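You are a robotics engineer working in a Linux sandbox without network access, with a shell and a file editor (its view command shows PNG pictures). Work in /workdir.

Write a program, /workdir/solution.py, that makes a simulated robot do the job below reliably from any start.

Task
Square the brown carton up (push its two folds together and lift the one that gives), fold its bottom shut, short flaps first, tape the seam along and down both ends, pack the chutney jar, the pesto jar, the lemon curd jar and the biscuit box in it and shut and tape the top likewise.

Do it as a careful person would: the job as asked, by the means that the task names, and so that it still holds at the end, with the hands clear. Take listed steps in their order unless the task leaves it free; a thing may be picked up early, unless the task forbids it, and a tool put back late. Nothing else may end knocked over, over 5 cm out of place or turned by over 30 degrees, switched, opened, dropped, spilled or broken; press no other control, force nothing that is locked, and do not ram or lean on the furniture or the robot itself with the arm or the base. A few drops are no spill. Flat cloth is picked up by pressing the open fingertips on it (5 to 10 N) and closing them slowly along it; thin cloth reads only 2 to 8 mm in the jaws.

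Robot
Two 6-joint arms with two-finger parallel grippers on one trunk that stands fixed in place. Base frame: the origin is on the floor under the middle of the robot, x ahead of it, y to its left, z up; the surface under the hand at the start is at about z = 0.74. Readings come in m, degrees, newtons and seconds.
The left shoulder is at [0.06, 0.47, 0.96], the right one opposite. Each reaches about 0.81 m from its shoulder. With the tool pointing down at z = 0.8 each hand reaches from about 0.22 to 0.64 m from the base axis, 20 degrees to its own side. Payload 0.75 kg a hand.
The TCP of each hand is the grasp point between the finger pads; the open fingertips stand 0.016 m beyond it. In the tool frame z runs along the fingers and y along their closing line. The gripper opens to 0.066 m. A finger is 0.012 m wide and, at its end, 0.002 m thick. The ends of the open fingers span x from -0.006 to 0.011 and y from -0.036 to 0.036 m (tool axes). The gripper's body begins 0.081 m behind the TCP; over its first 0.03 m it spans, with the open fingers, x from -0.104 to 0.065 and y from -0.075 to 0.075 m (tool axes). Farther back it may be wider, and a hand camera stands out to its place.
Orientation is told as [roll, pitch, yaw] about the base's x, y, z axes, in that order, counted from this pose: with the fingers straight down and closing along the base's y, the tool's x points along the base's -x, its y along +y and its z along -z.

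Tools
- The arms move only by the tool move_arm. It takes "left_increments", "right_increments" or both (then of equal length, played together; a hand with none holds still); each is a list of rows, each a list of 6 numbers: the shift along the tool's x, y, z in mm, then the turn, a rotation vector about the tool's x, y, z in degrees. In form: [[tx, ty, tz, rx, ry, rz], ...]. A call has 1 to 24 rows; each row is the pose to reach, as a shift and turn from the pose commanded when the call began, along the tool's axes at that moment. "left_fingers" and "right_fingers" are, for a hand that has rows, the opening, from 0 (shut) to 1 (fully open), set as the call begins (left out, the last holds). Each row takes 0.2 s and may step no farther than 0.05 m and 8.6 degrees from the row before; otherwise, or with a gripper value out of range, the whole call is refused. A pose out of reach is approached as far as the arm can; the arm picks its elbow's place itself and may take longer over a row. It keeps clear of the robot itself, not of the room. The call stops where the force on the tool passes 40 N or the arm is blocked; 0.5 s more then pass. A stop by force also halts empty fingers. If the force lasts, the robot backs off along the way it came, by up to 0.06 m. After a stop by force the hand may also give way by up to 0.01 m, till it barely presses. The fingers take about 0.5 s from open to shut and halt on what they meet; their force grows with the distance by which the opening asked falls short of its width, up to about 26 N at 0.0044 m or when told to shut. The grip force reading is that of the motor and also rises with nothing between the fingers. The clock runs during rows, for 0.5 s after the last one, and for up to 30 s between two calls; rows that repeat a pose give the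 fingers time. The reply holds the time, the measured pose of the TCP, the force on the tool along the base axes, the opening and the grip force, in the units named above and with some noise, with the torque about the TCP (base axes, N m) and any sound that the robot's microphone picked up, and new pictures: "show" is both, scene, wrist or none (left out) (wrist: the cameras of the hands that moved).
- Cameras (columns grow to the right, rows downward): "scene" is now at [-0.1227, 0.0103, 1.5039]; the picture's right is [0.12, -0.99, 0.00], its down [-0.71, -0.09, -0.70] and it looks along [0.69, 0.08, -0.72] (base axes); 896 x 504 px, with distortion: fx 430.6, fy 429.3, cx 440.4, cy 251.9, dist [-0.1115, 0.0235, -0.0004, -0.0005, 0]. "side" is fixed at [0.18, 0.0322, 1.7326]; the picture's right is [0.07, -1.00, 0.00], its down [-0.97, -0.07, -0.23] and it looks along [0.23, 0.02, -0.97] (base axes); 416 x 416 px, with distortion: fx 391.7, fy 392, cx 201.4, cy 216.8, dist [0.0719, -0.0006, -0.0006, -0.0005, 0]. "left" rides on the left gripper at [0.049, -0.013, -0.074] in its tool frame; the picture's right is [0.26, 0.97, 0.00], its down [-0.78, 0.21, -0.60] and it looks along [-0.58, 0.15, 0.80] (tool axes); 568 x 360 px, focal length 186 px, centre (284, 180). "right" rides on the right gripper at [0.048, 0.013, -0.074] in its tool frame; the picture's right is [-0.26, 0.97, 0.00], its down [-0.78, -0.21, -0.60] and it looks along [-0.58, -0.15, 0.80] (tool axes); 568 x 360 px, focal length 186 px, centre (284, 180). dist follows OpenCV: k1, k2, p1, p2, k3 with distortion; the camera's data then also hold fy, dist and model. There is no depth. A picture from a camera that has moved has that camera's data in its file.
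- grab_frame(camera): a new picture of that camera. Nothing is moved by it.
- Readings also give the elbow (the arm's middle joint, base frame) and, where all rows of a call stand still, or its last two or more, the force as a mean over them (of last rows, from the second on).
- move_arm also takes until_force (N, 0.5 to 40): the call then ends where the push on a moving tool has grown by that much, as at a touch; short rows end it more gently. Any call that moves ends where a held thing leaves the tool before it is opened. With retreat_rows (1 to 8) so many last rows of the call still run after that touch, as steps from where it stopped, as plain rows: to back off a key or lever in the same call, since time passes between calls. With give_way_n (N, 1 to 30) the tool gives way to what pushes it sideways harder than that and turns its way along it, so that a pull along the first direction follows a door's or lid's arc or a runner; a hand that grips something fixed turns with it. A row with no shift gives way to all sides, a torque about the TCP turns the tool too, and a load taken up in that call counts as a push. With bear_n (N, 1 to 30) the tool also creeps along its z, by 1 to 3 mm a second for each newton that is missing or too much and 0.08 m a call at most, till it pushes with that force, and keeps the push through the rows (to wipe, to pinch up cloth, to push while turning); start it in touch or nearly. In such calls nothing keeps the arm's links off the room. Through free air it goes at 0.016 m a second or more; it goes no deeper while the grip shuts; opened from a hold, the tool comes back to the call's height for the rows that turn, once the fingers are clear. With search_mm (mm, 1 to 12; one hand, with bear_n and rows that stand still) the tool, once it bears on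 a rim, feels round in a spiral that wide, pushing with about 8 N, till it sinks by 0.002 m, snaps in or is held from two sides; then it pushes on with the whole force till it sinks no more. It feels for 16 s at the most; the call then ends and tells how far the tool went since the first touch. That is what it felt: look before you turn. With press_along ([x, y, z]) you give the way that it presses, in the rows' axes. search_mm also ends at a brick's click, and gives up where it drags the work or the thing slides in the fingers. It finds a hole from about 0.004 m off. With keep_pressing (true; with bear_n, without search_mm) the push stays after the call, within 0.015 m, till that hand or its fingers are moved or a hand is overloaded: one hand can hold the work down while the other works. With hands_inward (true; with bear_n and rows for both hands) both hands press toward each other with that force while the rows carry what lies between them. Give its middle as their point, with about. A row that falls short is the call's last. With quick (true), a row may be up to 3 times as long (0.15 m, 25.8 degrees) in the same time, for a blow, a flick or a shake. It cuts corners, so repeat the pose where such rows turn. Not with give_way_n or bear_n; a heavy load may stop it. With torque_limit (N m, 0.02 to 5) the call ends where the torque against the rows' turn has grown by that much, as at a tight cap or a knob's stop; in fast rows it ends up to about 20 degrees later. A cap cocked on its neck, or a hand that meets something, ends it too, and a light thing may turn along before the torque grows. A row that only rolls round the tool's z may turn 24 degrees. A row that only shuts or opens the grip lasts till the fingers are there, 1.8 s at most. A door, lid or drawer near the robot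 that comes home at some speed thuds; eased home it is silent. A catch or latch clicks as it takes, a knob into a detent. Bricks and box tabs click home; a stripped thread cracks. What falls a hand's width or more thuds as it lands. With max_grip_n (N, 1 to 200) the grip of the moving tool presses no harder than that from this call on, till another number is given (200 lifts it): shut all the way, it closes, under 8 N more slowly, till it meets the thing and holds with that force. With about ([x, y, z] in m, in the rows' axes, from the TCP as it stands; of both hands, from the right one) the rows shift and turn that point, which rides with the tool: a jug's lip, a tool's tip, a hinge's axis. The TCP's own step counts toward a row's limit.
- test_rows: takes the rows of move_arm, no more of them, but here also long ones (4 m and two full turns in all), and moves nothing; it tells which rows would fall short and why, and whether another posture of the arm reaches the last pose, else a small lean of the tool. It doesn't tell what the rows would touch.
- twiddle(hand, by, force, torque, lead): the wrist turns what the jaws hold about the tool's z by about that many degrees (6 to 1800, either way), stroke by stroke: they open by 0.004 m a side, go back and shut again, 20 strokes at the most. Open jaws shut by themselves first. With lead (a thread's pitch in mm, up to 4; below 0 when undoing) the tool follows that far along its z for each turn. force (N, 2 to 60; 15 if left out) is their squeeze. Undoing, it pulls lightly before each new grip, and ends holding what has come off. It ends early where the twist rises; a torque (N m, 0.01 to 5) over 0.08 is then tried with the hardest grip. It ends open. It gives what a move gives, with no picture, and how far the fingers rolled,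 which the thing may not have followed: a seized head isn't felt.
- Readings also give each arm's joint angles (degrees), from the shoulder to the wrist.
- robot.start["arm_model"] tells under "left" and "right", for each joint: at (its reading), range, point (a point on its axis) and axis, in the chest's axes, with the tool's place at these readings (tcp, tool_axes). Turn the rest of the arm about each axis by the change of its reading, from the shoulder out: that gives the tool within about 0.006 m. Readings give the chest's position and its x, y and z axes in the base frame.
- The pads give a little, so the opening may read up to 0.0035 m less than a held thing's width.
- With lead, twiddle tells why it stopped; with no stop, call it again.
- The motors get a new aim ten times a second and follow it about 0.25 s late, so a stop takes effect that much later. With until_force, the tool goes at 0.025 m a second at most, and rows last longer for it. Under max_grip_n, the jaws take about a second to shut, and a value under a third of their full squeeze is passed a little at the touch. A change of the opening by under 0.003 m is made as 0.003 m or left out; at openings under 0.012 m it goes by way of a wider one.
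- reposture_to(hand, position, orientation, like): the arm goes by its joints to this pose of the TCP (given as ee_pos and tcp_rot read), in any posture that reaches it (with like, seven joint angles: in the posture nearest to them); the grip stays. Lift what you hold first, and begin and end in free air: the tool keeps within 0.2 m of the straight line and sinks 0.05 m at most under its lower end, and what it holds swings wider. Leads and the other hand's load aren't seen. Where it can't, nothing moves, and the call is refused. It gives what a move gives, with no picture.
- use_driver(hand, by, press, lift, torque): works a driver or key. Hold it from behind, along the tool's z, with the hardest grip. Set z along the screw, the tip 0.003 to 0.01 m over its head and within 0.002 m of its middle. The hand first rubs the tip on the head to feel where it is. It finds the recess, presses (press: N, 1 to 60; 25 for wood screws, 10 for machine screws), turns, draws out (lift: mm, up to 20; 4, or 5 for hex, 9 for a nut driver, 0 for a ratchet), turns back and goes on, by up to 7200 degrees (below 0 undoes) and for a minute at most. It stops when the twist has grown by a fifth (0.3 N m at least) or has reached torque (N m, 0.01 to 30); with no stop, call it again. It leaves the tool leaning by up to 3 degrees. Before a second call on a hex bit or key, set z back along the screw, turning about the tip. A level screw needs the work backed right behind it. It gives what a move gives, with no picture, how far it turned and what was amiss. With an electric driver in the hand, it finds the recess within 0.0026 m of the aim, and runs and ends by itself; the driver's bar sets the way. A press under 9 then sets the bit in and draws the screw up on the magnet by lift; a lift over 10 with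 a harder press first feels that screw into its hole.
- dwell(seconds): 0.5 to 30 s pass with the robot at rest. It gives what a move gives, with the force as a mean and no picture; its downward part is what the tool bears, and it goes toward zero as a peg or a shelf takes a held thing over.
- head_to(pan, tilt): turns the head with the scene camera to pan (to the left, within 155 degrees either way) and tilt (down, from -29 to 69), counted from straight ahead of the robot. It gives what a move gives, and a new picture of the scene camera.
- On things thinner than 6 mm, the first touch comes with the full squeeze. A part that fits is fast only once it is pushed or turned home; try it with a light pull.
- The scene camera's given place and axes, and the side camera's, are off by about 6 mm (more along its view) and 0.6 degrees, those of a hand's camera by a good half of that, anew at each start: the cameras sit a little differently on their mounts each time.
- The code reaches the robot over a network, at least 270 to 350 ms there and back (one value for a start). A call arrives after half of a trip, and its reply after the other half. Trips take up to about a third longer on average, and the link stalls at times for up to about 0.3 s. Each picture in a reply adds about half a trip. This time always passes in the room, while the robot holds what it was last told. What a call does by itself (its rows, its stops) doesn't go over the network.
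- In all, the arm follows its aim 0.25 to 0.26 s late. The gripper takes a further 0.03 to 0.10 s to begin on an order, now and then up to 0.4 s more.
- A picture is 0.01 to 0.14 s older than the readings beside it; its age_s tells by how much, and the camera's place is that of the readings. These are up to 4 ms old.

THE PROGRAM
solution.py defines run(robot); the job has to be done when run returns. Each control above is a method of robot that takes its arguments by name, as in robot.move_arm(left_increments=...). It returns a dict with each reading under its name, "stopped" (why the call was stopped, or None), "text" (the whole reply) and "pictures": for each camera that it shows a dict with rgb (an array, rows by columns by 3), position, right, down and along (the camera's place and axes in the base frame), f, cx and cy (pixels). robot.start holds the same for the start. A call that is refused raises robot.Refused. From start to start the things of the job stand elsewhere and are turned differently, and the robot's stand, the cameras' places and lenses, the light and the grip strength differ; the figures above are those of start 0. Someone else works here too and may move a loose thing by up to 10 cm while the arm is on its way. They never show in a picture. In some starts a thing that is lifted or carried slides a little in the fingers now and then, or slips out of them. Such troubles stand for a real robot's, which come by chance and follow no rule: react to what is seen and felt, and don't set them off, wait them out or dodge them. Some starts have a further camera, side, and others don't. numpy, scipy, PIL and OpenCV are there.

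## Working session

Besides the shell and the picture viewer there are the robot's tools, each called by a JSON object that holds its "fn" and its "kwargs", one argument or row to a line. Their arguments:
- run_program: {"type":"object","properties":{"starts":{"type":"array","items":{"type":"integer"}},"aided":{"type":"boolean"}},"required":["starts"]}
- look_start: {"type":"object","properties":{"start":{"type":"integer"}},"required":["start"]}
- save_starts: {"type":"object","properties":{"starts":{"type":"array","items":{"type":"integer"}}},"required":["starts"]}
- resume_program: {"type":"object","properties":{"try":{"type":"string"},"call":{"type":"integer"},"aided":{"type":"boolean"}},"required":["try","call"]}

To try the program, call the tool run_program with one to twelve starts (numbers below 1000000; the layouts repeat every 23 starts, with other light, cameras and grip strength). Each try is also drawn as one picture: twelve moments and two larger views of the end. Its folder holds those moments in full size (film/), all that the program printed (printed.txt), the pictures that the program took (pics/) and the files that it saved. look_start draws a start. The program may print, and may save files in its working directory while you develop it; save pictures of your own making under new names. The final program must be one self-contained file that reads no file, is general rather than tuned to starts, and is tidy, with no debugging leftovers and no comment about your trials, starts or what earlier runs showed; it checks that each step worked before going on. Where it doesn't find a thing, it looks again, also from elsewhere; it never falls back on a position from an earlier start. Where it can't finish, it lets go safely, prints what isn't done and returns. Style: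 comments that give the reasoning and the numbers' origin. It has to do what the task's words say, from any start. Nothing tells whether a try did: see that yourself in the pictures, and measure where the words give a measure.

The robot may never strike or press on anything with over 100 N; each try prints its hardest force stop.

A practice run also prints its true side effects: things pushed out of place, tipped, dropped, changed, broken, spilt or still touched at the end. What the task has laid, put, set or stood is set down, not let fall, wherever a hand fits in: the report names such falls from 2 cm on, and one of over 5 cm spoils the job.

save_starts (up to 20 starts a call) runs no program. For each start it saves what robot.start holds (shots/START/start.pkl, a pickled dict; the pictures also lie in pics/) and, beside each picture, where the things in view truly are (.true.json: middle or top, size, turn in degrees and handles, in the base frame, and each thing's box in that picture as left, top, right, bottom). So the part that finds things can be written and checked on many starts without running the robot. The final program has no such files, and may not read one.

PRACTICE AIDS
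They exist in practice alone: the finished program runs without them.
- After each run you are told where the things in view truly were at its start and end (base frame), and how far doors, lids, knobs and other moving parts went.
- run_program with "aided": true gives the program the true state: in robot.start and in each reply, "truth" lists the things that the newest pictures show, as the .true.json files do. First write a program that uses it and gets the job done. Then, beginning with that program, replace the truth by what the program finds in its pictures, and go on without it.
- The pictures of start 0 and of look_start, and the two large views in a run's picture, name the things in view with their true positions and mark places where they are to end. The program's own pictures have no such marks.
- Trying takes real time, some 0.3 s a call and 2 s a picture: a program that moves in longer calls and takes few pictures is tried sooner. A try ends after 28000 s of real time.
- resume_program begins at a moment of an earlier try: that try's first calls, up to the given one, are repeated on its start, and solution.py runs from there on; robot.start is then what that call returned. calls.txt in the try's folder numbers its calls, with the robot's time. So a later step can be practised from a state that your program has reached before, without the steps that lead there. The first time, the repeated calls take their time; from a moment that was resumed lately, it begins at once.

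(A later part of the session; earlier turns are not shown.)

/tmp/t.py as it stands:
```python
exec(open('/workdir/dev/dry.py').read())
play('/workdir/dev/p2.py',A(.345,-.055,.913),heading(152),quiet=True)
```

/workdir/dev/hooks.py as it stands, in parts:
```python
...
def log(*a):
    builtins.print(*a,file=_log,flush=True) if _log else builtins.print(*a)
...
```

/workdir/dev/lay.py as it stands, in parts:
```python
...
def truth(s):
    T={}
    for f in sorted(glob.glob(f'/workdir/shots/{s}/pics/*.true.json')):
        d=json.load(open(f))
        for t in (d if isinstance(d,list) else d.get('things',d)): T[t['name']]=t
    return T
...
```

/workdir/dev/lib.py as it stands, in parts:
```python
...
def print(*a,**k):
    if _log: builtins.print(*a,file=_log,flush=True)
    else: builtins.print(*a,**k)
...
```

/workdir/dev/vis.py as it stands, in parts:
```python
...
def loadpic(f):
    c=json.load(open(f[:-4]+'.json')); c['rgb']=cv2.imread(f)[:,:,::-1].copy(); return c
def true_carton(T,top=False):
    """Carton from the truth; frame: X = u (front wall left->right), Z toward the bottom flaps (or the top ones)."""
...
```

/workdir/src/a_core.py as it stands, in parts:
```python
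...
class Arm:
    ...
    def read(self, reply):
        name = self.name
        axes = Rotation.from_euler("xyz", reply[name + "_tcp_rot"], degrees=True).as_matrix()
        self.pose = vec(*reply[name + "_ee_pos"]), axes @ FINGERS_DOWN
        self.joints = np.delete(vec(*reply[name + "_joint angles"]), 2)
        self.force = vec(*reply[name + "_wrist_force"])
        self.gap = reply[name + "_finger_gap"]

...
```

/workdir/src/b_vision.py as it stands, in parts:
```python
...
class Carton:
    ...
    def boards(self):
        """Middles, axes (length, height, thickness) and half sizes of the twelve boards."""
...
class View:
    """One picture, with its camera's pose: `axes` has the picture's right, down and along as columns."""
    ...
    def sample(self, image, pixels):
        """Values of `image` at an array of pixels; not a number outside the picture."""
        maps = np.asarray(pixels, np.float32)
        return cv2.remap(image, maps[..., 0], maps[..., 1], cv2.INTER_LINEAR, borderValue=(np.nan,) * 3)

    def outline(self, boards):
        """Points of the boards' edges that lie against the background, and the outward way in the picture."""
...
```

```bash
cd /workdir && for f in q3 q4 q5 q6 q8 r1; do echo "### $f"; cat dev/$f.py; done
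```

```text
### q3
def run(robot):
    b=Body(robot,resume=("069",76)); L,R=b.arms
    for x, y, yaw, corner, spreads in (
            (0.32, -0.10, -135, 60, (5, 5)), (0.33, -0.07, -155, 90, (20, 5)), (0.33, -0.06, -170, 115, (40, 5)),
            (0.33, -0.06, -175, 148, (52, 5)), (0.33, -0.06, -175, 122, (30, 5)), (0.32, -0.05, -172, 104, (-8, 6))):
        b.move(long_flaps(b, vec(x, y, RIM + 0.02), heading(yaw), corner, spreads), step=0.01, swing=4)
        b.st(corner); b.ang()
    b.grip({L:.7}); b.move({L: L.shifted(Z*.05+Y*.03)}); b.travel({L:PARKED}); b.ang()
    b.move({R:long_flaps(b,vec(.345,-.06,RIM+.014),heading(-212),102)[R]},step=.01,swing=4); b.ang('moved')
    b.feel({R:-Z},.02,lag=.002,step=.003)
    b.grip({R:.7}); b.move({R: R.shifted(Z*.055)}); b.ang('S0')
    for n in ('left bottom','right bottom'):
        p,o,now=flap(b,n); s=np.cross(Z,o); s=s*np.sign(-s[1])
        bend_flap(b,R,lambda g: nip(p-s*.015,o,s,g,15),(now,42,25))
    b.mark('S1')
    M,a,s=frame(b); N=M+a*.1017; F=M-a*.1017
    down=turn(Z,-4)@tool_axes(-Z,s)
    def right(g,r): return tips_at(on_flap(F,-a,g,r)+Z*.002+a*.0345+s*.015,down)
    def left(g,r=.05): return tips_at(on_flap(N,a,g,r)+turn(np.cross(a,Z),g)@a*.005,leaning(-a,40))
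    b.move({R:(right(5,.058)[0]+Z*.045,down)},fingers={R:1,L:0})
    b.travel({L:L.postures((left(0,.06)[0]+Z*.03+a*.01,left(0)[1]))[0]})
    b.place({L:left(8),R:right(8,.058)},step=.015); b.st(); b.ang()
    for g,r in ((25,.058),(45,.058),(60,.058),(75,.058),(88,.058)):
        b.move({L:left(min(g*1.2,96)),R:right(g,r)},step=.01,push={L:-turn(np.cross(a,Z),g)@a*4,R:turn(np.cross(-a,Z),g)@a*4}); b.st(g); b.ang()
    for k in range(5):
        hs=[h for h in b.arms if h.tips[2]>M[2]+.006]
        if not hs: break
        b.move({h:h.shifted(-Z*.005) for h in hs}); b.st('down'); b.ang()
    b.grab('right'); b.mark('S2')
### q4
def run(robot):
    b=Body(robot,resume=("071",148)); L,R=b.arms
    M,a,s=frame(b); Lc=M-s*.0767+Z*.004; Rc=M+s*.0767+Z*.004
    def left(g,r=.063,l=78): return tips_at(on_flap(Lc,-s,g,r)+turn(np.cross(-s,Z),g)@-s*.004,tool_axes(s*np.sin(np.radians(l))-Z*np.cos(np.radians(l)),a))
    b.move({R:R.shifted(-Z*.003)},push={R:-Z*5})
    b.move({L:L.shifted(Y*.12+Z*.04)})
    b.travel({L:PARKED})
    b.travel({L:L.postures((left(-35)[0]+Z*.04-s*.03,left(0)[1]))[0]})
    b.place({L:left(-32)}); b.ang()
    for g in (-5,5,15,25,35,44,52):
        b.move({L:left(g)},step=.01,push={L:turn(np.cross(-s,Z),g)@s*3}); b.st(g); b.ang()
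    if b.T['brown carton front bottom flap']['now']<35: return
    b.move({R:R.shifted(Z*.1+s*.02)},push={R:0*Z}); b.ang('off')
    for g in (62,75,90,97):
        b.move({L:left(g,l=max(50,130-g))},step=.01,push={L:turn(np.cross(-s,Z),g)@s*4}); b.st(g); b.ang()
### q5
def run(robot):
    b=Body(robot,resume=("074",179)); L,R=b.arms
    M,a,s=frame(b); Lc=M-s*.0767+Z*.004; Rc=M+s*.0767+Z*.004
    b.move({L:L.shifted(-Z*.003)},push={L:-Z*7})
    def right(g,l,r=.06,off=-.03):
        ax=turn(s,-12)@turn(a,-l)@tool_axes(-Z,a)
        return tips_at(on_flap(Rc+a*off,s,g,r)+turn(np.cross(s,Z),g)@s*.004,ax)
    b.move({R:R.shifted(s*.07+Z*.02)},fingers={R:0})
    b.travel({R:R.postures((right(-14,30)[0]+Z*.05,right(0,30)[1]))[0]})
    b.place({R:right(-14,30)},step=.015)
    for g,f in ((3,4),(12,7),(20,7),(30,5),(45,4),(60,4),(75,4),(90,4),(94,7)):
        b.move({R:right(g,30)},step=.01,push={R:turn(np.cross(s,Z),g)@-s*f}); b.st(g); b.ang()
    M,a,s=frame(b); Lc=M-s*.0767+Z*.004
    b.move({L:[L.shifted(Z*.03-s*.005),L.shifted(Z*.07-s*.04)]},push={L:0*Z},step=.012); b.ang('off')
    ax=turn(a,12)@leaning(-a,35)
    def left(g,r=.047,ax=ax):
        y=ax[:,1]*np.sign(ax[:,1]@s)
        return tips_at(on_flap(Lc+a*.062,-s,g,r)+turn(np.cross(-s,Z),g)@-s*.005+y*.034,ax)
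    b.move({L:L.shifted(Z*.03+a*.04)},fingers={L:1})
    b.travel({L:L.postures((left(25,.055)[0]+Z*.03,ax))[0]})
    b.place({L:left(28,.055)},step=.015); b.ang()
    for g,r in ((50,.052),(70,.048),(88,.044)):
        b.move({L:left(g,r)},step=.01,push={L:-Z*3}); b.st(g); b.ang()
    b.move({L:left(96,.042,leaning(-a,35))},step=.01,push={L:-Z*9}); b.st(g); b.ang()
    b.move({R:R.shifted(Z*.1+s*.05)},push={R:0*Z}); b.ang('held')
### q6
def run(robot):
    b=Body(robot,resume=("075",219)); L,R=b.arms
    M,a,s=frame(b); c=A(.528,-.489,.769); e=heading(-14); n=np.cross(Z,e)
    g=c-e*.048-n*.018
    def hand(t): return tool_axes(e*np.sin(np.radians(t))-Z*np.cos(np.radians(t)),e)
    b.move({R:R.shifted(Z*.05+s*.05)},fingers={R:1})
    b.travel({R:R.postures((g+Z*.12,hand(8)))[0]})
    b.place({R:(g+Z*.05,hand(8))}); b.grab('right')
    b.place({R:(g-Z*.003,hand(8))},step=.012); b.grip({R:0}); b.st('grip')
    b.move({R:[(g+Z*.06+e*.01,hand(8)),(g+Z*.12+e*.04,hand(8)),(g+Z*.22+e*.04,hand(8))]},step=.012); R.nose=ROLLER; gunat(b)
    top=M+Z*.006; Fw=top-a*.1035
    P=Fw-a*.04-Z*.045
    b.travel({R:R.nearest(gunpose(P-a*.05+Z*.1+s*.05,a,110),R.goal_joints)})
    b.place({R:gunpose(P,a,110)}); d=gunat(b,tag='before')
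    b.extra['d']=d; Fw=Fw-d
    b.place({R:gunpose(Fw-a*.025-Z*.045,a,110)}); gunat(b,tag='near')
    b.move({R:gunpose(Fw-a*.012-Z*.045,a,110)},step=.005,push={R:a*5},rest=3); gunat(b,tag='pressed'); b.ang(cam=None)
    b.move({R:gunpose(Fw-a*.012-Z*.0,a,110)},step=.005); gunat(b,tag='edge'); b.ang(cam=None)
    b.move({R:gunpose(Fw-a*.0085+Z*.0085,a,105)},step=.005,push={R:a*3.5-Z*3.5})
    b.move({R:gunpose(Fw+Z*.012,a,100)},step=.005,push={R:-Z*6}); gunat(b,tag='top'); b.ang(cam=None)
    b.move({R:gunpose(Fw+Z*.012+a*.04,a,100)},step=.005); gunat(b,tag='40'); b.ang(cam=None); b.grab('side','right')
    b.move({R:gunpose(Fw+Z*.012+a*.08,a,100)},step=.005); gunat(b,tag='80'); b.ang(cam=None); b.grab('side','right','left')
### q8
def run(robot):
    b=Body(robot,resume=("077",237)); L,R=b.arms; R.nose=ROLLER
    M,a,s=frame(b); top=M+Z*.006; O=top-b.extra.get('d',0)
    def at(x,z,phi): return gunpose(O+a*x+Z*z,a,phi)
    b.move({R:at(-.104,-.05,110)},step=.005,push={R:a*5},rest=2); gunat(b,tag='pressed'); b.ang(cam=None)
    for z in (-.03,-.01,.005,.02):
        b.move({R:at(-.104,z,110)},step=.005); gunat(b,tag=z)
    b.move({R:at(-.095,.02,100)},step=.005,push={R:a*0}); gunat(b,tag='over')
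    b.move({R:at(-.095,.008,100)},step=.005,push={R:-Z*4}); gunat(b,tag='down')
    for x in (-.07,-.04,-.005):
        b.move({R:at(x,.008,100)},step=.005); gunat(b,tag=x)
    b.move({L:[L.shifted(Z*.03+a*.01),L.shifted(Z*.05+a*.05-s*.08)]},push={L:0*Z},step=.012); b.ang('left off')
    ax=tool_axes(s*np.sin(np.radians(50))-Z*np.cos(np.radians(50)),a)
    p=top-a*.05-s*.058
    b.move({L:L.shifted(-s*.08)},fingers={L:0})
    b.travel({L:L.postures((tips_at(p+Z*.04-s*.05,ax)))[0]})
    b.place({L:tips_at(p+Z*.02,ax)}); b.move({L:tips_at(p-Z*.002,ax)},step=.006,push={L:-Z*10}); b.st(); b.ang('left on')
    for x,phi in ((.03,85),(.06,65),(.09,45)):
        b.move({R:at(x,.008,phi)},step=.005,swing=3); gunat(b,tag=x)
    b.mark('top')
    b.move({R:at(.118,.008,35)},step=.005,push={R:-Z*1}); gunat(b,tag='off edge')
    b.move({R:at(.118,-.008,35)},step=.005,push={R:-Z*0}); gunat(b,tag='below')
    b.move({R:at(.104,-.008,35)},step=.005,push={R:-a*5}); gunat(b,tag='wall')
    for z in (-.03,-.05):
        b.move({R:at(.104,z,35)},step=.005); gunat(b,tag=z); b.ang(cam=None)
    b.mark('end')
### r1
def run(robot):
    b=Body(robot,resume=("087",259)); L,R=b.arms; R.nose=ROLLER
    M,a,s=frame(b); top=M+Z*.006; O=top-b.extra.get('d',0)
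    def at(x,z,phi,rho=0,y=0):
        P=O+a*x+Z*z+s*y; p,Rm=gunpose(P,a,phi); T=turn(a,rho); return P+T@(p-P),T@Rm
    ax=leaning(s,50); p=top-a*.04-s*.058
    b.move({L:L.shifted(-s*.08)},fingers={L:1})
    b.travel({L:L.postures((tips_at(p+Z*.04-s*.05,ax)))[0]})
    b.place({L:tips_at(p+Z*.02,ax)}); b.move({L:tips_at(p,ax)},step=.006,push={L:-Z*8}); b.st(); b.ang('left on')
    b.move({R:[at(.03,.008,85),at(.06,.008,65),at(.09,.008,45,y=.005)]},step=.005,swing=3); gunat(b,tag='top')
    b.move({R:at(.118,.010,30,y=.008)},step=.005,push={R:-Z*1})
    b.move({R:at(.122,-.004,9,10,.012)},step=.005,swing=3,push={R:-Z*0}); gunat(b,tag='below')
    b.move({R:at(.096,-.008,9,10,.012)},step=.005,push={R:-a*5}); gunat(b,tag='wall'); b.ang(cam=None)
    b.move({R:at(.096,-.055,9,10,.012)},step=.005); gunat(b,tag='down'); b.ang(cam=None)
    b.move({R:at(.100,-.055,52,0,.012)},step=.005,swing=3); gunat(b,tag='cut'); b.ang(cam=None)
    b.move({R:[at(.13,-.04,50),at(.13,.05,60)]},push={R:a*0},step=.01); gunat(b,tag='off')
    b.move({R:R.shifted(s*.2)}); b.ang('away')
    b.move({L:[L.shifted(Z*.03),L.shifted(Z*.08-s*.08)]},push={L:0*Z},step=.012); b.ang('left off')
    c=A(.528,-.489,.769); e=heading(-14); n=np.cross(Z,e); g=c-e*.048-n*.018
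    def hand(t): return tool_axes(e*np.sin(np.radians(t))-Z*np.cos(np.radians(t)),e)
    b.travel({L:PARKED}); b.travel({R:R.postures((g+Z*.22+e*.04,hand(8)))[0]}); gunat(b,tag='above')
    R.nose=Z*TIP
    b.move({R:[(g+Z*.12+e*.04,hand(8)),(g+Z*.06+e*.01,hand(8)),(g,hand(8))]},step=.01); b.st('down'); gun(b,'scene')
    b.grip({R:1}); b.move({R:R.shifted(Z*.12)}); gun(b,'scene'); b.ang('gun back')
```

```bash
cd /workdir && for f in r2 r4 r5 r6 r7 r8; do echo "### $f"; cat dev/$f.py; done
```

```text
### r2
def run(robot):
    b=Body(robot,resume=("091",318)); L,R=b.arms
    def sq(ah,f): s=np.cross(Z,heading(ah)); return {L:s*f,R:-s*f}
    def old(M,ah,z,gap=0):
        a=heading(ah); s=np.cross(Z,a)
        return {R:tips_at(M+s*(.0785+gap)+Z*z,leaning(-s,76)),L:tips_at(M-s*(.0785+gap)+Z*z,leaning(s,76))}
    M=A(.36,-.07,0)
    b.move(old(M,160,.888),step=.01,swing=4,push=sq(160,7)); b.move(old(M,160,.868),step=.01); b.move(old(M,160,.87,.02),push=sq(160,0)); b.ang('moved')
    M,a,s=frame(b); M=flat(M); a0=bearing(a)
    def hands(M,ah,th,z,lean,gap=0):
        a=heading(ah); s=np.cross(Z,a)
        return {R:tips_at(M+s*(.0785+gap)+Z*z,tool_axes(-s,turn(s,th)@a)),
                L:tips_at(M-s*(.0785+gap)+Z*z,leaning(s,lean))}
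    b.move(hands(M,a0,0,.89,50,.02),fingers={R:.7}); b.mark('before')
    b.place(hands(M,a0,0,.832,50,.015)); b.ang('outside')
    b.move(hands(M,a0,0,.832,50,0),step=.006); b.move({},push=sq(a0,7),rest=2); b.st('squeeze'); b.ang()
    M1=A(.38,-.07,0)
    b.move(hands(M,a0,0,.86,52),step=.01); b.st('lift'); b.ang()
    b.move(hands(M1,170,0,.905,58),step=.01,swing=4,push=sq(170,7)); b.st('out'); b.ang()
    for t in (45,90,135,180):
        b.move(hands(M1,170,t,.905,58),step=.01,swing=6); b.st(t); b.ang()
    b.move(hands(M1,170,180,.845,50),step=.01,swing=4); b.st('over'); b.ang()
    b.move(hands(M1,170,180,.826,50),step=.006); b.st('down'); b.ang()
    b.move(hands(M1,170,180,.828,50,.02),push=sq(170,0),step=.008); b.ang('free')
    b.move(hands(M1,170,180,.96,50,.04)); b.ang('up')
### r4
def run(robot):
    b=Body(robot,resume=("092",349)); L,R=b.arms
    M,a,s=frame(b,'top'); log(M,bearing(a))
    def H(M,ah,g,up=0):
        a=heading(ah); s=np.cross(Z,a)
        return {L:nip(M-s*.0767+a*.025+Z*(up+.004),-s,a,g,10),R:nip(M+s*.0767-a*.01+Z*(up+.004),s,a,g,-15)}
    a0=bearing(a)
    b.move({R:R.shifted(Z*.06)},fingers={L:.8,R:.8})
    b.reposture(R,PARKED)
    b.travel({h:h.postures(p)[0] for h,p in H(M,a0,-3,.06).items()})
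    b.place(H(M,a0,0,.045)); b.grab('left','right')
    b.move(H(M,a0,0),step=.015); b.grip({L:0,R:0}); b.st(); b.ang()
    M1=A(.34,-.058,M[2])
    b.move(H(M,a0,-10,.008),step=.01,swing=4); b.move(H(M1,155,-15,.008),step=.01,swing=4); b.ang('carried')
    for g in (-35,-56,-28):
        b.move(H(M1,155,g),step=.01,swing=4); b.st(g); b.ang()
    b.grip({L:.7,R:.7}); b.move({h:h.shifted(-h.goal[1][:,2]*.055) for h in b.arms}); b.ang('long')
    M,a,s=frame(b,'top') if robot else (M1,heading(155),heading(245))
    def S(g,up=0): return {L:nip(M+a*.1017+Z*up,a,-s,g,10),R:nip(M-a*.1017+s*.01+Z*up,-a,s,g,19)}
    b.move({h:h.shifted(Z*.03) for h in b.arms})
    b.travel({L:PARKED}); b.travel({R:R.postures(S(-3,.06)[R])[0]}); b.travel({L:L.postures(S(-3,.06)[L])[0]})
    b.place(S(0,.045)); b.grab('left','right')
    b.move(S(0),step=.015); b.grip({L:0,R:0}); b.st(); b.ang()
    for g in (-30,-54,-28):
        b.move(S(g),step=.01,swing=4); b.st(g); b.ang()
    b.grip({L:.7,R:.7}); b.move({h:h.shifted(-h.goal[1][:,2]*.055) for h in b.arms}); b.ang('short')
    b.travel({L:PARKED,R:PARKED}); b.grab('side'); b.ang('spread')
### r5
def within_reach(arm,pose,span=.592):
    p,ax=pose; out=unit(flat(p-arm.shoulder))
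    for t in range(46):
        Rr=turn(np.cross(out,Z),t)@ax
        if np.linalg.norm(p-Rr[:,2]*HAND-arm.shoulder)<=span: break
    return p,Rr
SLOTS={'b':(22,-33,1,-1,-9),0:(-59,-15,-37,12,-7),1:(-21,34,-95,21,-1),2:(59,33,-93,15,9)}
HT={'j':.069,'b':.06}; WD={'j':.052,'b':.045}
def slot(M,a,kind,x,up=0):
    W=turn(Z,bearing(a)); Ri=W@turn(Z,x[2])@turn(X,x[4])
    o=flat(M)+W@A(x[0],x[1],0)/1000+Z*(.748+up+WD[kind]/2*abs(np.sin(np.radians(x[4]))))
    return tips_at(o+Ri@Z*(HT[kind]-.018),Ri@leaning(-X,x[3]))
def item(b,n):
    t=b.T[n]; log('    ',n,t['centre'],t['yaw'],t['tilt'],'old' if t['at']<b.n-1 else '')
def run(robot):
    b=Body(robot,resume=("093",394)); L,R=b.arms
    M,a,s=frame(b,'top'); log(list(b.T))
    names=[n for k in('biscuit','lemon','pesto','chutney') for n in b.T if k in n and 'size' in b.T[n]]
    spare=flat(A(*b.T[names[1]]['centre'])); j=0
    b.grip({L:1})
    for n in names:
        t=b.T[n]; kind='b' if 'biscuit' in n else 'j'; x=SLOTS['b' if kind=='b' else j]; j+=kind=='j'
        g=flat(A(*t['centre']))+Z*(.744+HT[kind]-.018); out=unit(flat(g-L.shoulder))
        if kind=='b': out=heading(bearing(out)+wrap(t['yaw']+90-bearing(out),180))
        want=tips_at(g,leaning(out,x[3])); tilt=x[3]
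        def ok(p): return np.linalg.norm(p[0]+Z*.03-p[1][:,2]*HAND-L.shoulder)<.596
        while not ok(tips_at(g,leaning(out,tilt))): tilt+=1
        P=tips_at(g,leaning(out,tilt)); log(n,'tilt',tilt,x[3])
        b.travel({L:L.postures(within_reach(L,(P[0]-P[1][:,2]*.05+Z*.09,P[1])))[0]},fingers={L:1}); b.grab('left')
        b.place({L:(P[0]-P[1][:,2]*.045,P[1])}); b.grab('left')
        b.move({L:P},step=.012); b.grab('left'); b.grip({L:0},max_grip_n=12 if kind=='b' else 200); b.st('grip',[L]); b.grab('left'); item(b,n)
        if tilt>x[3]+6:
            g=spare+Z*g[2]; out=unit(flat(g-L.shoulder))
            b.move({L:[L.shifted(Z*.02),tips_at(g+Z*.02,leaning(out,tilt))]},step=.02); b.move({L:tips_at(g,leaning(out,tilt))},step=.008)
            b.grip({L:1}); b.place({L:tips_at(g,leaning(out,x[3]))},swing=4); b.grip({L:0}); b.st('regrip',[L]); b.grab('left'); item(b,n)
        b.move({L:[within_reach(L,L.shifted(Z*.04)),within_reach(L,L.shifted(Z*.1-out*.03))]},step=.015); b.st('lifted',[L])
        S=slot(M,a,kind,x); near=unit(flat(L.shoulder-M))
        b.move({L:[within_reach(L,(flat(M)+near*.22+Z*1.0,L.goal[1])),within_reach(L,(flat(M)+near*.08+Z*1.0,S[1]))]},step=.02)
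        b.move({L:within_reach(L,(flat(M*.3+S[0]*.7)+Z*.95,S[1]))},step=.015)
        b.place({L:within_reach(L,slot(M,a,kind,x,.085),.598)},step=.012); b.st('over',[L]); b.grab('left'); item(b,n); b.ang()
        b.move({L:slot(M,a,kind,x,.012)},step=.01); b.st('low',[L]); b.grab('left'); item(b,n)
        b.feel({L:-Z},.024,lag=.003,step=.004); b.st('down',[L]); b.ang(); item(b,n)
        b.grip({L:min(1,(WD[kind]+.009)/.066)}); b.grab('left'); item(b,n)
        b.move({L:[L.shifted(Z*.02-L.goal[1][:,2]*.02),within_reach(L,(flat(M*.5+S[0]*.5)+Z*.94,S[1])),within_reach(L,(flat(M)+near*.08+Z*.97,S[1]))]},step=.012); b.grab('left'); b.ang('out'); item(b,n)
        if robot: M,a,s=frame(b,'top')
    b.travel({L:PARKED}); b.grab('side'); b.ang('packed')
    for n in names: item(b,n)
### r6
def slide(b,h,target,tries=5):
    for _ in range(tries):
        e=flat(target-h.tips)
        if np.linalg.norm(e)<.0015: break
        b.move({h:h.shifted(e*.9)},step=.008)
    b.move({h:h.shifted(-flat(h.lag)*.7)})
def run(robot):
    b=Body(robot,resume=("094",522)); L,R=b.arms
    M,a,s=frame(b,'top'); N=M+a*.1017; F=M-a*.1017
    down=turn(Z,-4)@tool_axes(-Z,s)
    def right(g,r): return tips_at(on_flap(F,-a,g,r)+Z*.002+a*.0345+s*.015,down)
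    def left(g,r=.05): return tips_at(on_flap(N,a,g,r)+turn(np.cross(a,Z),g)@a*.005,leaning(-a,np.interp(g,(-25,30),(65,40))))
    b.travel({R:R.postures((right(-42,.066)[0]+Z*.05,down))[0]},fingers={R:1,L:0})
    b.travel({L:L.postures((left(-45,.07)[0]+Z*.06+a*.01,left(-45)[1]))[0]})
    b.place({L:left(-45,.07),R:right(-42,.066)},step=.015); b.st(); b.ang(); b.grab('left','right')
    for g,r in ((-15,.058),(5,.058),(25,.058),(45,.058),(60,.058),(75,.058),(88,.058)):
        b.move({L:left(min(max(g,g*1.2),96),np.interp(g,(-15,30),(.06,.05))),R:right(g,r)},step=.01,push={L:-turn(np.cross(a,Z),g)@a*3,R:turn(np.cross(-a,Z),g)@a*3}); b.st(g); b.ang()
    for k in range(5):
        hs=[h for h in b.arms if h.tips[2]>M[2]+.006]
        if not hs or not robot: break
        b.move({h:h.shifted(-Z*.004) for h in hs}); b.st('down'); b.ang()
    b.grab('right'); b.mark('S2')
    M,a,s=frame(b,'top')
    slide(b,R,M+s*.018); b.st('slid'); b.ang(); b.grab('right')
    b.move({L:[L.shifted(Z*.03+a*.02),L.shifted(Z*.11+a*.08)]},push={L:0*Z}); b.st('straddle'); b.ang(); b.grab('right')
    M,a,s=frame(b,'top'); Lc=M-s*.0767+Z*.004; Rc=M+s*.0767+Z*.004
    def left(g,r=.063,l=78): return tips_at(on_flap(Lc,-s,g,r)+turn(np.cross(-s,Z),g)@-s*.004,tool_axes(s*np.sin(np.radians(l))-Z*np.cos(np.radians(l)),a))
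    b.move({R:R.shifted(-Z*.003)},push={R:-Z*5})
    b.move({L:L.shifted(Y*.12+Z*.04)})
    b.travel({L:PARKED})
    b.travel({L:L.postures((left(-50)[0]+Z*.05-s*.03,left(0)[1]))[0]})
    b.place({L:left(-48,.07)}); b.ang(); b.grab('left')
    for g in (-20,-5,5,15,25,35,44,52):
        b.move({L:left(g)},step=.01,push={L:turn(np.cross(-s,Z),g)@s*3}); b.st(g); b.ang()
    if robot and b.T['brown carton front top flap']['now']<35: return
    b.move({R:R.shifted(Z*.1+s*.02)},push={R:0*Z}); b.ang('off')
    for g in (62,75,90,97):
        b.move({L:left(g,l=max(50,130-g))},step=.01,push={L:turn(np.cross(-s,Z),g)@s*4}); b.st(g); b.ang()
    M,a,s=frame(b,'top'); Lc=M-s*.0767+Z*.004; Rc=M+s*.0767+Z*.004
    b.move({L:L.shifted(-Z*.002)},push={L:-Z*6}); b.mark('Lflat')
    def right(g,l,r=.06,off=-.03):
        ax=turn(s,-12)@turn(a,-l)@tool_axes(-Z,a)
        return tips_at(on_flap(Rc+a*off,s,g,r)+turn(np.cross(s,Z),g)@s*.004,ax)
    b.move({R:R.shifted(s*.09+Z*.02)},fingers={R:0})
    b.travel({R:R.postures((right(-45,55,.07)[0]+Z*.05,right(0,55)[1]))[0]})
    b.place({R:right(-45,55,.07)},step=.015); b.grab('right')
    for g,f,l in ((-15,3,50),(3,4,40),(20,4,30),(45,4,30),(60,4,30),(75,4,30),(90,4,30),(94,6,30)):
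        b.move({R:right(g,l)},step=.01,push={R:turn(np.cross(s,Z),g)@-s*f}); b.st(g); b.ang()
    M,a,s=frame(b,'top'); Lc=M-s*.0767+Z*.004
    b.move({L:[L.shifted(Z*.03-s*.005),L.shifted(Z*.07-s*.04)]},push={L:0*Z},step=.012); b.ang('off')
    ax=turn(a,12)@leaning(-a,35)
    def left(g,r=.047,ax=ax):
        y=ax[:,1]*np.sign(ax[:,1]@s)
        return tips_at(on_flap(Lc+a*.062,-s,g,r)+turn(np.cross(-s,Z),g)@-s*.005+y*.034,ax)
    b.move({L:L.shifted(Z*.03+a*.04)},fingers={L:1})
    b.travel({L:L.postures((left(25,.055)[0]+Z*.03,ax))[0]})
    b.place({L:left(28,.055)},step=.015); b.ang(); b.grab('left')
    for g,r in ((50,.052),(70,.048),(88,.044)):
        b.move({L:left(g,r)},step=.01,push={L:-Z*3}); b.st(g); b.ang()
    b.move({L:left(96,.042,leaning(-a,35))},step=.01,push={L:-Z*9}); b.st(g); b.ang()
    b.move({R:R.shifted(Z*.1+s*.05)},push={R:0*Z}); b.ang('held')
### r7
def run(robot):
    b=Body(robot,resume=("095",626)); L,R=b.arms
    M,a,s=frame(b,'top'); t=b.T['red tape gun']; c=A(*t['centre']); e=heading(-12); n=np.cross(Z,e); log(t)
    g=c-e*.048-n*.018
    def hand(t): return tool_axes(e*np.sin(np.radians(t))-Z*np.cos(np.radians(t)),e)
    b.move({R:R.shifted(Z*.1+s*.05)},fingers={R:1})
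    b.travel({R:R.postures((g+Z*.12,hand(8)))[0]})
    b.place({R:(g+Z*.05,hand(8))}); b.grab('right')
    b.place({R:(g-Z*.003,hand(8))},step=.012); b.grip({R:0}); b.st('grip')
    b.move({R:[(g+Z*.06+e*.01,hand(8)),(g+Z*.12+e*.04,hand(8)),(g+Z*.22+e*.04,hand(8))]},step=.012); R.nose=ROLLER; gunat(b); b.grab('right')
    top=M+Z*.006; O=top
    def at(x,z,phi,rho=0,y=0):
        P=O+a*x+Z*z+s*y; p,Rm=gunpose(P,a,phi); T=turn(a,rho); return P+T@(p-P),T@Rm
    b.travel({R:R.nearest(at(-.19,.07,110,y=.05),R.goal_joints)})
    b.place({R:at(-.1435,-.045,110)}); d=gunat(b,tag='before'); b.grab('right','left'); O=top-d
    b.place({R:at(-.128,-.05,110)}); gunat(b,tag='near')
    b.move({R:at(-.104,-.05,110)},step=.005,push={R:a*5},rest=2); gunat(b,tag='pressed'); b.ang(cam=None)
    b.move({R:at(-.104,.02,110)},step=.005); gunat(b,tag='up')
    b.move({R:at(-.095,.02,100)},step=.005,push={R:a*0})
    b.move({R:at(-.095,.008,100)},step=.005,push={R:-Z*4}); gunat(b,tag='down')
    b.move({R:at(-.005,.008,100)},step=.005); gunat(b,tag='half'); b.grab('right','left')
    b.move({L:[L.shifted(Z*.03+a*.01),L.shifted(Z*.05+a*.05-s*.08)]},push={L:0*Z},step=.012); b.ang('left off')
    ax=leaning(s,50); p=top-a*.04-s*.058
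    b.move({L:L.shifted(-s*.08)},fingers={L:1})
    b.travel({L:L.postures((tips_at(p+Z*.04-s*.05,ax)))[0]})
    b.place({L:tips_at(p+Z*.02,ax)}); b.grab('left'); b.move({L:tips_at(p,ax)},step=.006,push={L:-Z*8}); b.st(); b.ang('left on')
    b.move({R:[at(.03,.008,85),at(.06,.008,65),at(.09,.008,45,y=.005)]},step=.005,swing=3); gunat(b,tag='top'); b.grab('right','left')
    b.move({R:at(.118,.010,30,y=.008)},step=.005,push={R:-Z*1}); b.mark('edge')
    if robot:
      for phi,rho in ((10,15),(10,25),(13,20),(13,25),(15,20),(15,28)):
        P=[at(.08,z,phi,rho,.012) for z in (-.01,-.02,-.03,-.04,-.05,-.06,-.07)]
        r=b.robot.test_rows(right_increments=[increment(R.sent,p) for p in P]); b.n+=1; log(phi,rho,[l[:150] for l in r['text'].split('\n')][:3])
    return
    b.move({R:at(.122,-.004,10,15,.012)},step=.005,swing=3,push={R:-Z*0}); gunat(b,tag='below')
    b.move({R:at(.096,-.008,10,15,.012)},step=.005,push={R:-a*5}); gunat(b,tag='wall'); b.ang(cam=None)
    b.move({R:at(.096,-.055,10,15,.012)},step=.005); gunat(b,tag='down'); b.ang(cam=None)
    b.move({R:at(.100,-.055,52,0,.012)},step=.005,swing=3); gunat(b,tag='cut'); b.ang(cam=None)
    b.move({R:[at(.13,-.04,50),at(.13,.05,60)]},push={R:a*0},step=.01); gunat(b,tag='off')
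    b.move({R:R.shifted(s*.2+Z*.05)}); b.ang('away')
    b.move({L:[L.shifted(Z*.03),L.shifted(Z*.1-s*.08)]},push={L:0*Z},step=.012); b.ang('left off')
    b.travel({L:PARKED}); b.travel({R:R.postures((g+Z*.22+e*.04,hand(8)))[0]}); gunat(b,tag='above')
    R.nose=Z*TIP
    b.move({R:[(g+Z*.12+e*.04,hand(8)),(g+Z*.06+e*.01,hand(8)),(g,hand(8))]},step=.01); b.st('down'); gun(b,'scene')
    b.grip({R:1}); b.move({R:R.shifted(Z*.12)}); gun(b,'scene'); b.travel({R:PARKED}); b.grab('side'); b.ang('gun back')
### r8
def run(robot):
    b=Body(robot,resume=("096",675)); L,R=b.arms; R.nose=ROLLER
    M,a,s=frame(b,'top'); c=A(.531,-.49,.769); e=heading(-12); n=np.cross(Z,e); g=c-e*.048-n*.018
    def hand(t): return tool_axes(e*np.sin(np.radians(t))-Z*np.cos(np.radians(t)),e)
    top=M+Z*.006; O=top-A(9,9,-10)/1000
    def at(x,z,phi,rho=0,y=0):
        P=O+a*x+Z*z+s*y; p,Rm=gunpose(P,a,phi); T=turn(a,rho); return P+T@(p-P),T@Rm
    def ga(t):
        gunat(b,tag=t); T=b.T['red tape gun']; d=A(*T['handles'][0])-A(*T['centre']); log('      true phi %.1f'%(np.degrees(np.arctan2(d[2],d@a))+10.95))
    b.move({R:at(.122,-.004,14,8,.012)},step=.005,swing=3,push={R:-Z*0}); ga('below')
    b.move({R:at(.096,-.008,14,8,.012)},step=.005,push={R:-a*5}); ga('wall')
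    for z in (-.02,-.026,-.032,-.038,-.044):
        b.move({R:at(.096,z,14,8,.012)},step=.005); ga(z)
    b.move({R:at(.096,-.052,16.5,8,.012)},step=.005); ga(z)
    b.move({R:at(.100,-.052,52,0,.012)},step=.005,swing=3); gunat(b,tag='cut'); b.ang(cam=None)
    b.move({R:[at(.13,-.04,50),at(.13,.05,60)]},push={R:a*0},step=.01); gunat(b,tag='off')
    b.move({R:R.shifted(s*.15+Z*.05)}); b.ang('away')
    b.move({L:[L.shifted(Z*.03),L.shifted(Z*.1-s*.08)]},push={L:0*Z},step=.012); b.ang('left off')
    b.travel({L:PARKED}); b.travel({R:R.postures((g+Z*.22+e*.04,hand(8)))[0]}); gunat(b,tag='above')
    R.nose=Z*TIP
    b.move({R:[(g+Z*.12+e*.04,hand(8)),(g+Z*.06+e*.01,hand(8)),(g,hand(8))]},step=.01); b.st('down'); gun(b,'scene')
    b.grip({R:1}); b.move({R:R.shifted(Z*.12)}); gun(b,'scene'); b.travel({R:PARKED}); b.grab('side'); b.ang('gun back')
    b.travel({R:R.postures(tips_at(top-a*.17+Z*.04,tool_axes(-Z,-a)))[0]}); b.grab('right')
    b.move({R:tips_at(top-a*.16-Z*.03,tool_axes(-Z,-a))}); b.grab('right'); b.move({R:R.shifted(Z*.1)}); b.travel({R:PARKED})
    b.travel({L:L.postures(tips_at(top+a*.135+Z*.03,tool_axes(-Z,a)))[0]}); b.grab('left'); b.travel({L:PARKED}); b.ang('end')
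```

```bash
cd /workdir && cat dev/dry.py dev/t.py; ls runs | tail -20; grep -l "drag_flat\|square_up" dev/*.py; cat dev/p4.py | head -40; cat dev/q2.py | head -30
```

```text
import glob,os
for f in sorted(glob.glob('/workdir/src/*.py')): exec(open(f).read())
np.set_printoptions(precision=3,suppress=True,linewidth=200)
A=vec
def jp(q): return ' '.join('%5.0f'%x for x in q) if q is not None else 'none'
def dry(arm,q,poses,show=3):
    cur=arm.chain(q)[2]; k=0; worst=(999,999,0)
    for p in poses:
        n=int(max(np.linalg.norm(p[0]-cur[0])/.03,np.linalg.norm(rotvec(cur[1].T@p[1]))/6))+1
        for s in between(cur,p,n):
            q2=arm.nearest(s,q)
            if q2 is None: print('unreachable',s[0]); return None
            worst=(min(worst[0],room(q2)),min(worst[1],abs(q2[4])),max(worst[2],np.abs(q2-q).max())); q=q2; k+=1
            if show and k%show==0: print('  ',jp(q),s[0])
        cur=p
    print('end',jp(q),'room %.0f minq5 %.0f maxstep %.0f'%worst); return q
def low(arm,q):
    p,R=arm.chain(q)[2]
    pts=[A(0,y,.016) for y in(-.036,.036)]+[A(x,y,z) for x,y,z in((0,.075,-.085),(0,-.075,-.085),(-.104,0,-.085),(-.104,0,-.125),(.065,0,-.08))]
    P=np.array([p+R@t for t in pts]); return P[P[:,2].argmin()]
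def jdry(arm,q0,q1):
    for t in np.linspace(0,1,7): q=q0+(q1-q0)*t; print('  ',jp(q),arm.chain(q)[2][0],'low',low(arm,q))
R=Arm('right');L=Arm('left')
def _box(x,y,z,d=.012):
    g=[np.linspace(a,b,int(abs(b-a)/d)+2) for a,b in(x,y,z)]; P=np.stack(np.meshgrid(*g,indexing='ij'),-1).reshape(-1,3)
    return P[np.any([np.isclose(P[:,i],e) for i,r in enumerate((x,y,z)) for e in r],0)]
def handpts(arm): return np.vstack([_box((-.023,.023),(-.075,.075),(-.111,-.081)),_box((-.104,-.04),(-.022,.022),(-.13,-.085)),_box((.037,.065),(.013*arm.sign-.013,.013*arm.sign+.013),(-.088,-.06)),_box((-.035,.035),(-.035,.035),(-.22,-.111))])
HP={R:handpts(R),L:handpts(L)}
OBST={}
GAP={R:.066,L:.066}
def fingerpts(g):
    P=[]
    for z in np.linspace(.016,-.081,12):
        t=(.016-z)/.075; w=.002+.03*min(t*1.2,1); x=.006+.014*min(t,1)
        P+=[(i,sg*(g/2+j),z) for sg in(1,-1) for i in(-x,0,x) for j in np.linspace(0,w,4)]
    return np.array(P)
def gunpts():
    P=[(e,n,z) for e in np.linspace(-.153,-.033,12) for n in(-.03,-.006) for z in(-.012,.012)]
    P+=[(.04+.051*np.cos(t),.0115+.051*np.sin(t),z) for t in np.linspace(0,6.28,24) for z in(-.025,0,.025)]
    if os.environ.get('ROLLER'): P+=[(.141+.012*np.cos(t),-.0505+.012*np.sin(t),z) for t in np.linspace(0,6.28,8) for z in(-.025,0,.025)]
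    return (np.array(P)-(.141,-.0505,0))@G.T+ROLLER
def clear(arm,q):
    p,Rm=arm.chain(q)[2]; P=p+HP[arm]@Rm.T; o={}
    if arm.nose[0]>.05: P=np.vstack([P,p+gunpts()@Rm.T])
    for n,(c,ax,h) in OBST.items():
        d=np.abs((P-c)@ax)-h; o[n]=(np.linalg.norm(np.maximum(d,0),axis=1)+np.minimum(d.max(1),0)).min()
    return o,np.vstack([P,p+fingerpts(GAP[arm])@Rm.T])
def carton_obst(M,a,up=.078):
    ax=np.column_stack([a,np.cross(Z,a),Z]); top=M[2]+up
    OBST['box']=(A(M[0],M[1],(top+.74)/2),ax,A(.104,.079,(top-.74)/2))
OBST['plat']=(A(0,0,.6),np.eye(3),A(.2,.6,.225))
class Fake(Body):
    """Plays a routine offline and reports the joints."""
    def __init__(s,ql,qr,quiet=False):
        s.left,s.right=s.arms=L,R; s.quiet=quiet; s.worst={}; s.T={}; s.n=0
        for a,q in((L,ql),(R,qr)): a.joints=A(*q); a.pose=a.chain(a.joints)[2]; a.gap=.0035; a.force=np.zeros(3); a.take_stock()
        s.tr={L:[],R:[]}
        for a in s.arms:
            def aim(pose,fade=True,a=a,f=Arm.aim):
                q0=a.goal_joints; r=f(a,pose,fade); s.tr[a].append((a.goal_joints,np.abs(a.goal_joints-q0).max())); return r
            a.aim=aim
    def send(s,rows,fingers=None,**o):
        from scipy.spatial import cKDTree
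        for a,f in (fingers or {}).items(): GAP[a]=.066*f
        n=max(len(s.tr[a]) for a in s.arms); cl={a:{} for a in s.arms}; hh=9
        for i in range(n):
            PP=[]
            for a in s.arms:
                o,P=clear(a,s.tr[a][min(i,len(s.tr[a])-1)][0] if s.tr[a] else a.goal_joints); PP.append(P)
                for k,v in o.items(): cl[a][k]=min(v,cl[a].get(k,9))
            hh=min(hh,cKDTree(PP[0]).query(PP[1])[0].min())
        for a in rows:
            a.pose=a.goal; a.joints=a.goal_joints; a.sent=rows[a][-1]; t=s.tr[a]; s.tr[a]=[]
            if not t: continue
            w=min(room(q) for q,_ in t),min(abs(q[4]) for q,_ in t),max(d for _,d in t),min(np.hypot(*(a.chain(q)[1]-a.shoulder)[:2]) for q,_ in t),min(low(a,q)[2] for q,_ in t)
            bad=w[0]<8 or w[1]<20 or w[2]>17 or w[3]<.14 or hh<.012 or min(cl[a].values())<.008
            if (bad or not s.quiet) and len(t)>1: print(a.name[0],jp(a.joints),a.tips,'room %.0f q5 %.0f step %.0f rad %.2f low %.3f'%w,'hh %.3f'%hh,*['%s %.3f'%kv for kv in cl[a].items() if kv[1]<.03],'<<<<' if bad else '')
    def call(s,*a,**k): return {}
    def feel(s,ways,*a,**k): return list(ways)
    def st(s,*a,**k): pass
    def ang(s,*a,**k): pass
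    def mark(s,*a,**k): pass
    def grab(s,*a,**k): pass
def dump(*a): pass
log=print
def fake_from(run,n,quiet=False):
    import pickle
    H=pickle.load(open(glob.glob('/workdir/runs/%s*/hist.pkl'%run)[0],'rb')); st=pickle.loads(H[n])
    b=Fake(st['left']['goal_joints'],st['right']['goal_joints'],quiet); b.T=st['T']; b.extra=st['extra']; GAP[L]=st['left']['gap']; GAP[R]=st['right']['gap']; return b
def play(f,M=None,a=None,quiet=False):
    """dry-run an experiment file; M,a override the truth's carton pose."""
    import re
    src=open(f).read(); m=re.search(r'resume=\("(\d+)",(\d+)\)',src); g=globals()
    h=open('/workdir/dev/hooks.py').read(); exec(h[h.index('def flat_frame'):].replace('def dump','def dump_'),g); exec(open('/workdir/dev/gun0.py').read(),g); g['gun']=g['gunat']=lambda *a,**k:0*Z
    if M is not None:
        def flap(b,n):
            s=np.cross(Z,a); o={'left':-a,'right':a,'back':s,'front':-s}[n.split()[0]]
            return M+o*(.1017 if abs(o@a)>.5 else .0767)+Z*.004*(abs(o@a)<.5),o,0
        g['flap']=flap
    g['BB']=fake_from(m[1],int(m[2]),quiet)
    try: carton_obst(*g['frame'](g['BB'],os.environ.get('W','bottom'))[:2],float(os.environ.get('UP',.078)))
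    except Exception as e: print('no carton',e)
    exec(re.sub(r'Body\(robot,resume=\("\d+",\d+\)\)','BB',src),g); g['run'](None)
def scan(tag,arm,poses):
    q=None; o=[]
    for p in poses:
        q2=(arm.postures(p) or [None])[0] if q is None else arm.nearest(p,q)
        o.append(jp(q2)); q=q2 if q2 is not None else q
    print(tag,arm.name[0],' |'.join(o))
import sys
exec(open('/workdir/dev/dry.py').read())
v=[a for a in sys.argv[2:] if ',' in a]
k={}
if v: x=[float(t) for t in v[0].split(',')]; k=dict(M=A(*x[:3]),a=heading(x[3]))
play(sys.argv[1],quiet='v' not in sys.argv[2:],**k)
081_start0
082_start0
083_start0
084_start0
085_start0
086_start0
087_start0
088_start0
089_start0
090_start0
091_start0
092_start0
093_start0
094_start0
095_start0
096_start0
097_start0
098_start0
098_start14
098_start5
dev/p1.py
def endon(crease,outward,end,angle,tilt,radius=.045,inset=.03,flip=1):
    f=turn(np.cross(outward,Z),angle)@Z
    ax=tool_axes(-f*np.cos(np.radians(tilt))-end*np.sin(np.radians(tilt)),-f*flip)
    return tips_at(crease+end*(.1-inset)+f*radius,ax)
def run(robot):
    b=Body(robot,resume=("057",164)); L,R=b.arms
    b.move({R:(R.pose[0]-Z*.008,R.goal[1])})
    for n,fl in(('back',-1),('front',-1)):
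        p,o,now=flap(b,n+' bottom'); a=flap(b,'right bottom')[1]
        P=lambda g,**k: endon(p,o,a,g,60,flip=fl,**k)
        pt,ax=P(now)
        b.travel({L:L.postures((pt-ax[:,2]*.075,ax))[0]},fingers={L:.8})
        b.place({L:(pt,ax)},step=.015); b.grip({L:0}); b.st('pinch'); b.ang()
        for g in (-10,5,20,35,50,62,72):
            b.move({L:P(g)},step=.01,swing=4); b.st(g); b.ang()
            if np.linalg.norm(L.lag)>.02: break
        b.move({L:P(50)},step=.01,swing=4)
        b.grip({L:.6}); b.ang('open'); b.move({L:L.shifted(-L.goal[1][:,2]*.07)}); b.ang('free')
def run(robot):
    b=Body(robot,resume=("065",154)); L,R=b.arms
    M,a,s=frame(b); Lc=M-s*.0767+Z*.004; Rc=M+s*.0767+Z*.004
    H=lambda g,up=0: {L:nip(Lc+a*.02+Z*up,-s,a,g,0),R:nip(Rc-a*.0+Z*up,s,a,g,-15)}
    b.move({R:R.shifted(s*.08+Z*.02)},fingers={L:.7,R:.7})
    b.travel({h:h.postures(p)[0] for h,p in H(-5,.055).items()})
    b.place(H(-1),step=.015); b.grip({L:0,R:0}); b.st(); b.ang()
    for g in (-25,-46,-20,8,0):
        b.move(H(g),step=.01,swing=4); b.st(g); b.ang()
    b.grip({L:.7,R:.7}); b.move(H(-5,.055)); b.ang('loose')
    M,a,s=frame(b); Lc=M-s*.0767+Z*.004; Rc=M+s*.0767+Z*.004
    down=turn(Z,-4)@tool_axes(-Z,s)
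    def left(g,r=.062,l=60): return tips_at(on_flap(Lc,-s,g,r)+turn(np.cross(-s,Z),g)@-s*.006,tool_axes(s*np.sin(np.radians(l))-Z*np.cos(np.radians(l)),Z))
    b.move({L:L.shifted(Z*.01+Y*.1)},fingers={L:0})
    b.travel({L:L.postures((left(-25)[0]+Z*.04-s*.01,left(0)[1]))[0]})
    b.move({R:tips_at(M+s*.018+Z*.1,down)},fingers={R:1})
    b.place({R:tips_at(M+s*.018+Z*.035,down),L:left(-25)}); b.grab('right')
    b.move({R:tips_at(M+s*.018-Z*.001,down)},step=.01); b.st('straddle'); b.ang(); b.grab('right')
    for g in (0,15,30,45,60):
        b.move({L:left(g)},step=.01,push={L:turn(np.cross(-s,Z),g)@s*3}); b.st(g); b.ang()
    if b.T['brown carton front bottom flap']['now']<35: return
    b.move({R:R.shifted(Z*.1+s*.02)}); b.ang('off')
    for g in (75,90,97):
        b.move({L:left(g,l=45)},step=.01,push={L:turn(np.cross(-s,Z),g)@s*4}); b.st(g); b.ang()
```

```bash
cd /workdir && python3 dev/an8.py 2>&1 | head -20; ls runs/097_start0 runs/097_start0/pics | head -40; ls runs/097_start0/pics | wc -l; du -sh runs
```

```text
[ 0.    8.36  4.16 -0.3   0.3   0.05]
none
0 chi2 3.66 median |res| mm,deg [1.4  1.55 0.99 0.26 0.2  0.12]
    dq [-0.66 -0.57  0.71  0.31  0.46 -3.1 ] mount [-5.78  3.11  9.02] [-0.09  0.58 -0.02] extra []
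    dq [ 1.16  0.25 -0.14 -1.71 -1.62 -1.67] mount [ 0.01 -1.1  -3.61] [-0.32  0.25 -0.02] extra []
5 chi2 5.25 median |res| mm,deg [1.25 1.28 1.1  0.24 0.23 0.11]
    dq [-1.83 -0.09  0.44  3.69 -0.64 -0.98] mount [ 5.42 -0.26 -1.62] [-0.1   0.12 -0.11] extra []
    dq [-0.69 -0.44  0.11  2.28 -0.72 -0.06] mount [ 6.19  5.31 -3.02] [ 0.4  -0.09 -0.11] extra []
14 chi2 2.24 median |res| mm,deg [1.03 1.21 1.01 0.15 0.2  0.1 ]
    dq [-0.32 -0.28  0.23  1.91 -1.91  1.67] mount [ 0.5  -1.29 -1.18] [ 0.13 -0.33 -0.05] extra []
    dq [ 0.36  0.11  0.16 -2.03 -1.23 -3.94] mount [-2.49 -2.53  1.05] [ 0.18  0.06 -0.02] extra []
flex
0 chi2 3.46 median |res| mm,deg [1.44 1.61 0.87 0.28 0.24 0.12]
    dq [-0.63 -0.94  0.46  0.32  0.39 -3.02] mount [-5.92  3.44 10.16] [-0.04  0.58  0.02] extra [ 0.01  0.14  0.33  0.1  -0.83]
    dq [ 1.22 -0.02  0.28 -1.68 -1.59 -1.66] mount [-0.03 -0.99 -3.39] [-0.31  0.25 -0.01] extra [ 0.03 -0.11  0.06  0.24  0.52]
5 chi2 4.95 median |res| mm,deg [1.1  1.08 1.06 0.17 0.24 0.12]
    dq [-1.69  0.08 -0.32  3.64 -0.66 -0.89] mount [ 5.37 -0.3  -2.11] [-0.11  0.14 -0.12] extra [-0.    0.16 -0.25 -0.13  0.95]
    dq [-0.74 -1.1  -0.08  2.3  -0.82 -0.12] mount [ 5.99  5.29 -2.89] [ 0.4  -0.07 -0.06] extra [ 0.05  0.16  0.25 -0.14 -0.16]
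14 chi2 1.91 median |res| mm,deg [1.22 1.13 1.04 0.17 0.21 0.11]
    dq [-0.3  -0.66 -0.06  1.93 -1.97  1.69] mount [ 0.66 -1.31 -0.8 ] [ 0.12 -0.37 -0.06] extra [ 0.02  0.13  0.1   0.   -1.41]
runs/097_start0:
calls.txt
film
film.png
hist.pkl
log.txt
pics
printed.txt
solution.py

runs/097_start0/pics:
760_scene.json
760_scene.png
762_scene.json
762_scene.png
764_scene.json
764_scene.png
766_scene.json
766_scene.png
768_scene.json
768_scene.png
770_scene.json
770_scene.png
772_scene.json
772_scene.png
774_scene.json
774_scene.png
776_scene.json
776_scene.png
778_scene.json
778_scene.png
780_scene.json
780_scene.png
782_scene.json
782_scene.png
786_scene.json
786_scene.png
788_scene.json
788_scene.png
791_scene.json
42
1.3G	runs
```

```bash
cd /workdir && ls shots | tr '\n' ' '; cat > dev/an9.py <<'E'
exec(open('/workdir/dev/vis.py').read())
sys.path.insert(0,'dev'); from lay import truth
np.set_printoptions(precision=2)
for s in range(23):
    T=truth(s); C=true_carton(T); o=[]
    for cam in ('scene','right'):
        v=View(loadpic(glob.glob(f'shots/{s}/pics/*_{cam}.png')[0])); w,l,px,n=v.outline(C.boards())
        if len(w)<30: continue
        k=12 if cam=='scene' else 25
        i=v.sample(v.rgb,(px-n*k)[None])[0]; u=v.sample(v.rgb,(px+n*k)[None])[0]
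        t=lambda c:np.nanmedian(np.log((c[:,0]+6)/(c[:,2]+6)))
        o+=[cam,np.nanmedian(i,0).round(),'%.2f'%t(i),np.nanmedian(u,0).round(),'%.2f'%t(u)]
    tr=[t for n,t in T.items() if 'tray' in n][0]
    print(s,*o,'z %.4f'%C.centre[2],tr['foot_top_z'])
E
python3 dev/an9.py
```

```text
0 1 10 11 12 13 14 15 16 17 18 19 2 20 21 22 3 4 5 6 7 8 9 0 scene [156. 120.  80.] 0.64 [209. 197. 178.] 0.16 right [160. 123.  81.] 0.65 [191. 179. 158.] 0.18 z 0.7464 [0.74, 0.752]
1 scene [141. 113.  77.] 0.58 [193. 189. 174.] 0.11 right [166. 127.  86.] 0.61 [202. 190. 173.] 0.15 z 0.7464 [0.74, 0.752]
2 scene [126.  96.  62.] 0.68 [175. 165. 144.] 0.19 right [141. 107.  69.] 0.67 [195. 183. 159.] 0.20 z 0.7464 [0.74, 0.752]
3 scene [135. 104.  72.] 0.60 [180. 171. 157.] 0.13 right [140. 106.  71.] 0.65 [182. 168. 150.] 0.17 z 0.7464 [0.74, 0.752]Traceback (most recent call last):
  File "/workdir/dev/an9.py", line 5, in <module>
    T=truth(s); C=true_carton(T); o=[]
                  ~~~~~~~~~~~^^^
  File "<string>", line 10, in true_carton
KeyError: 'brown carton'
```

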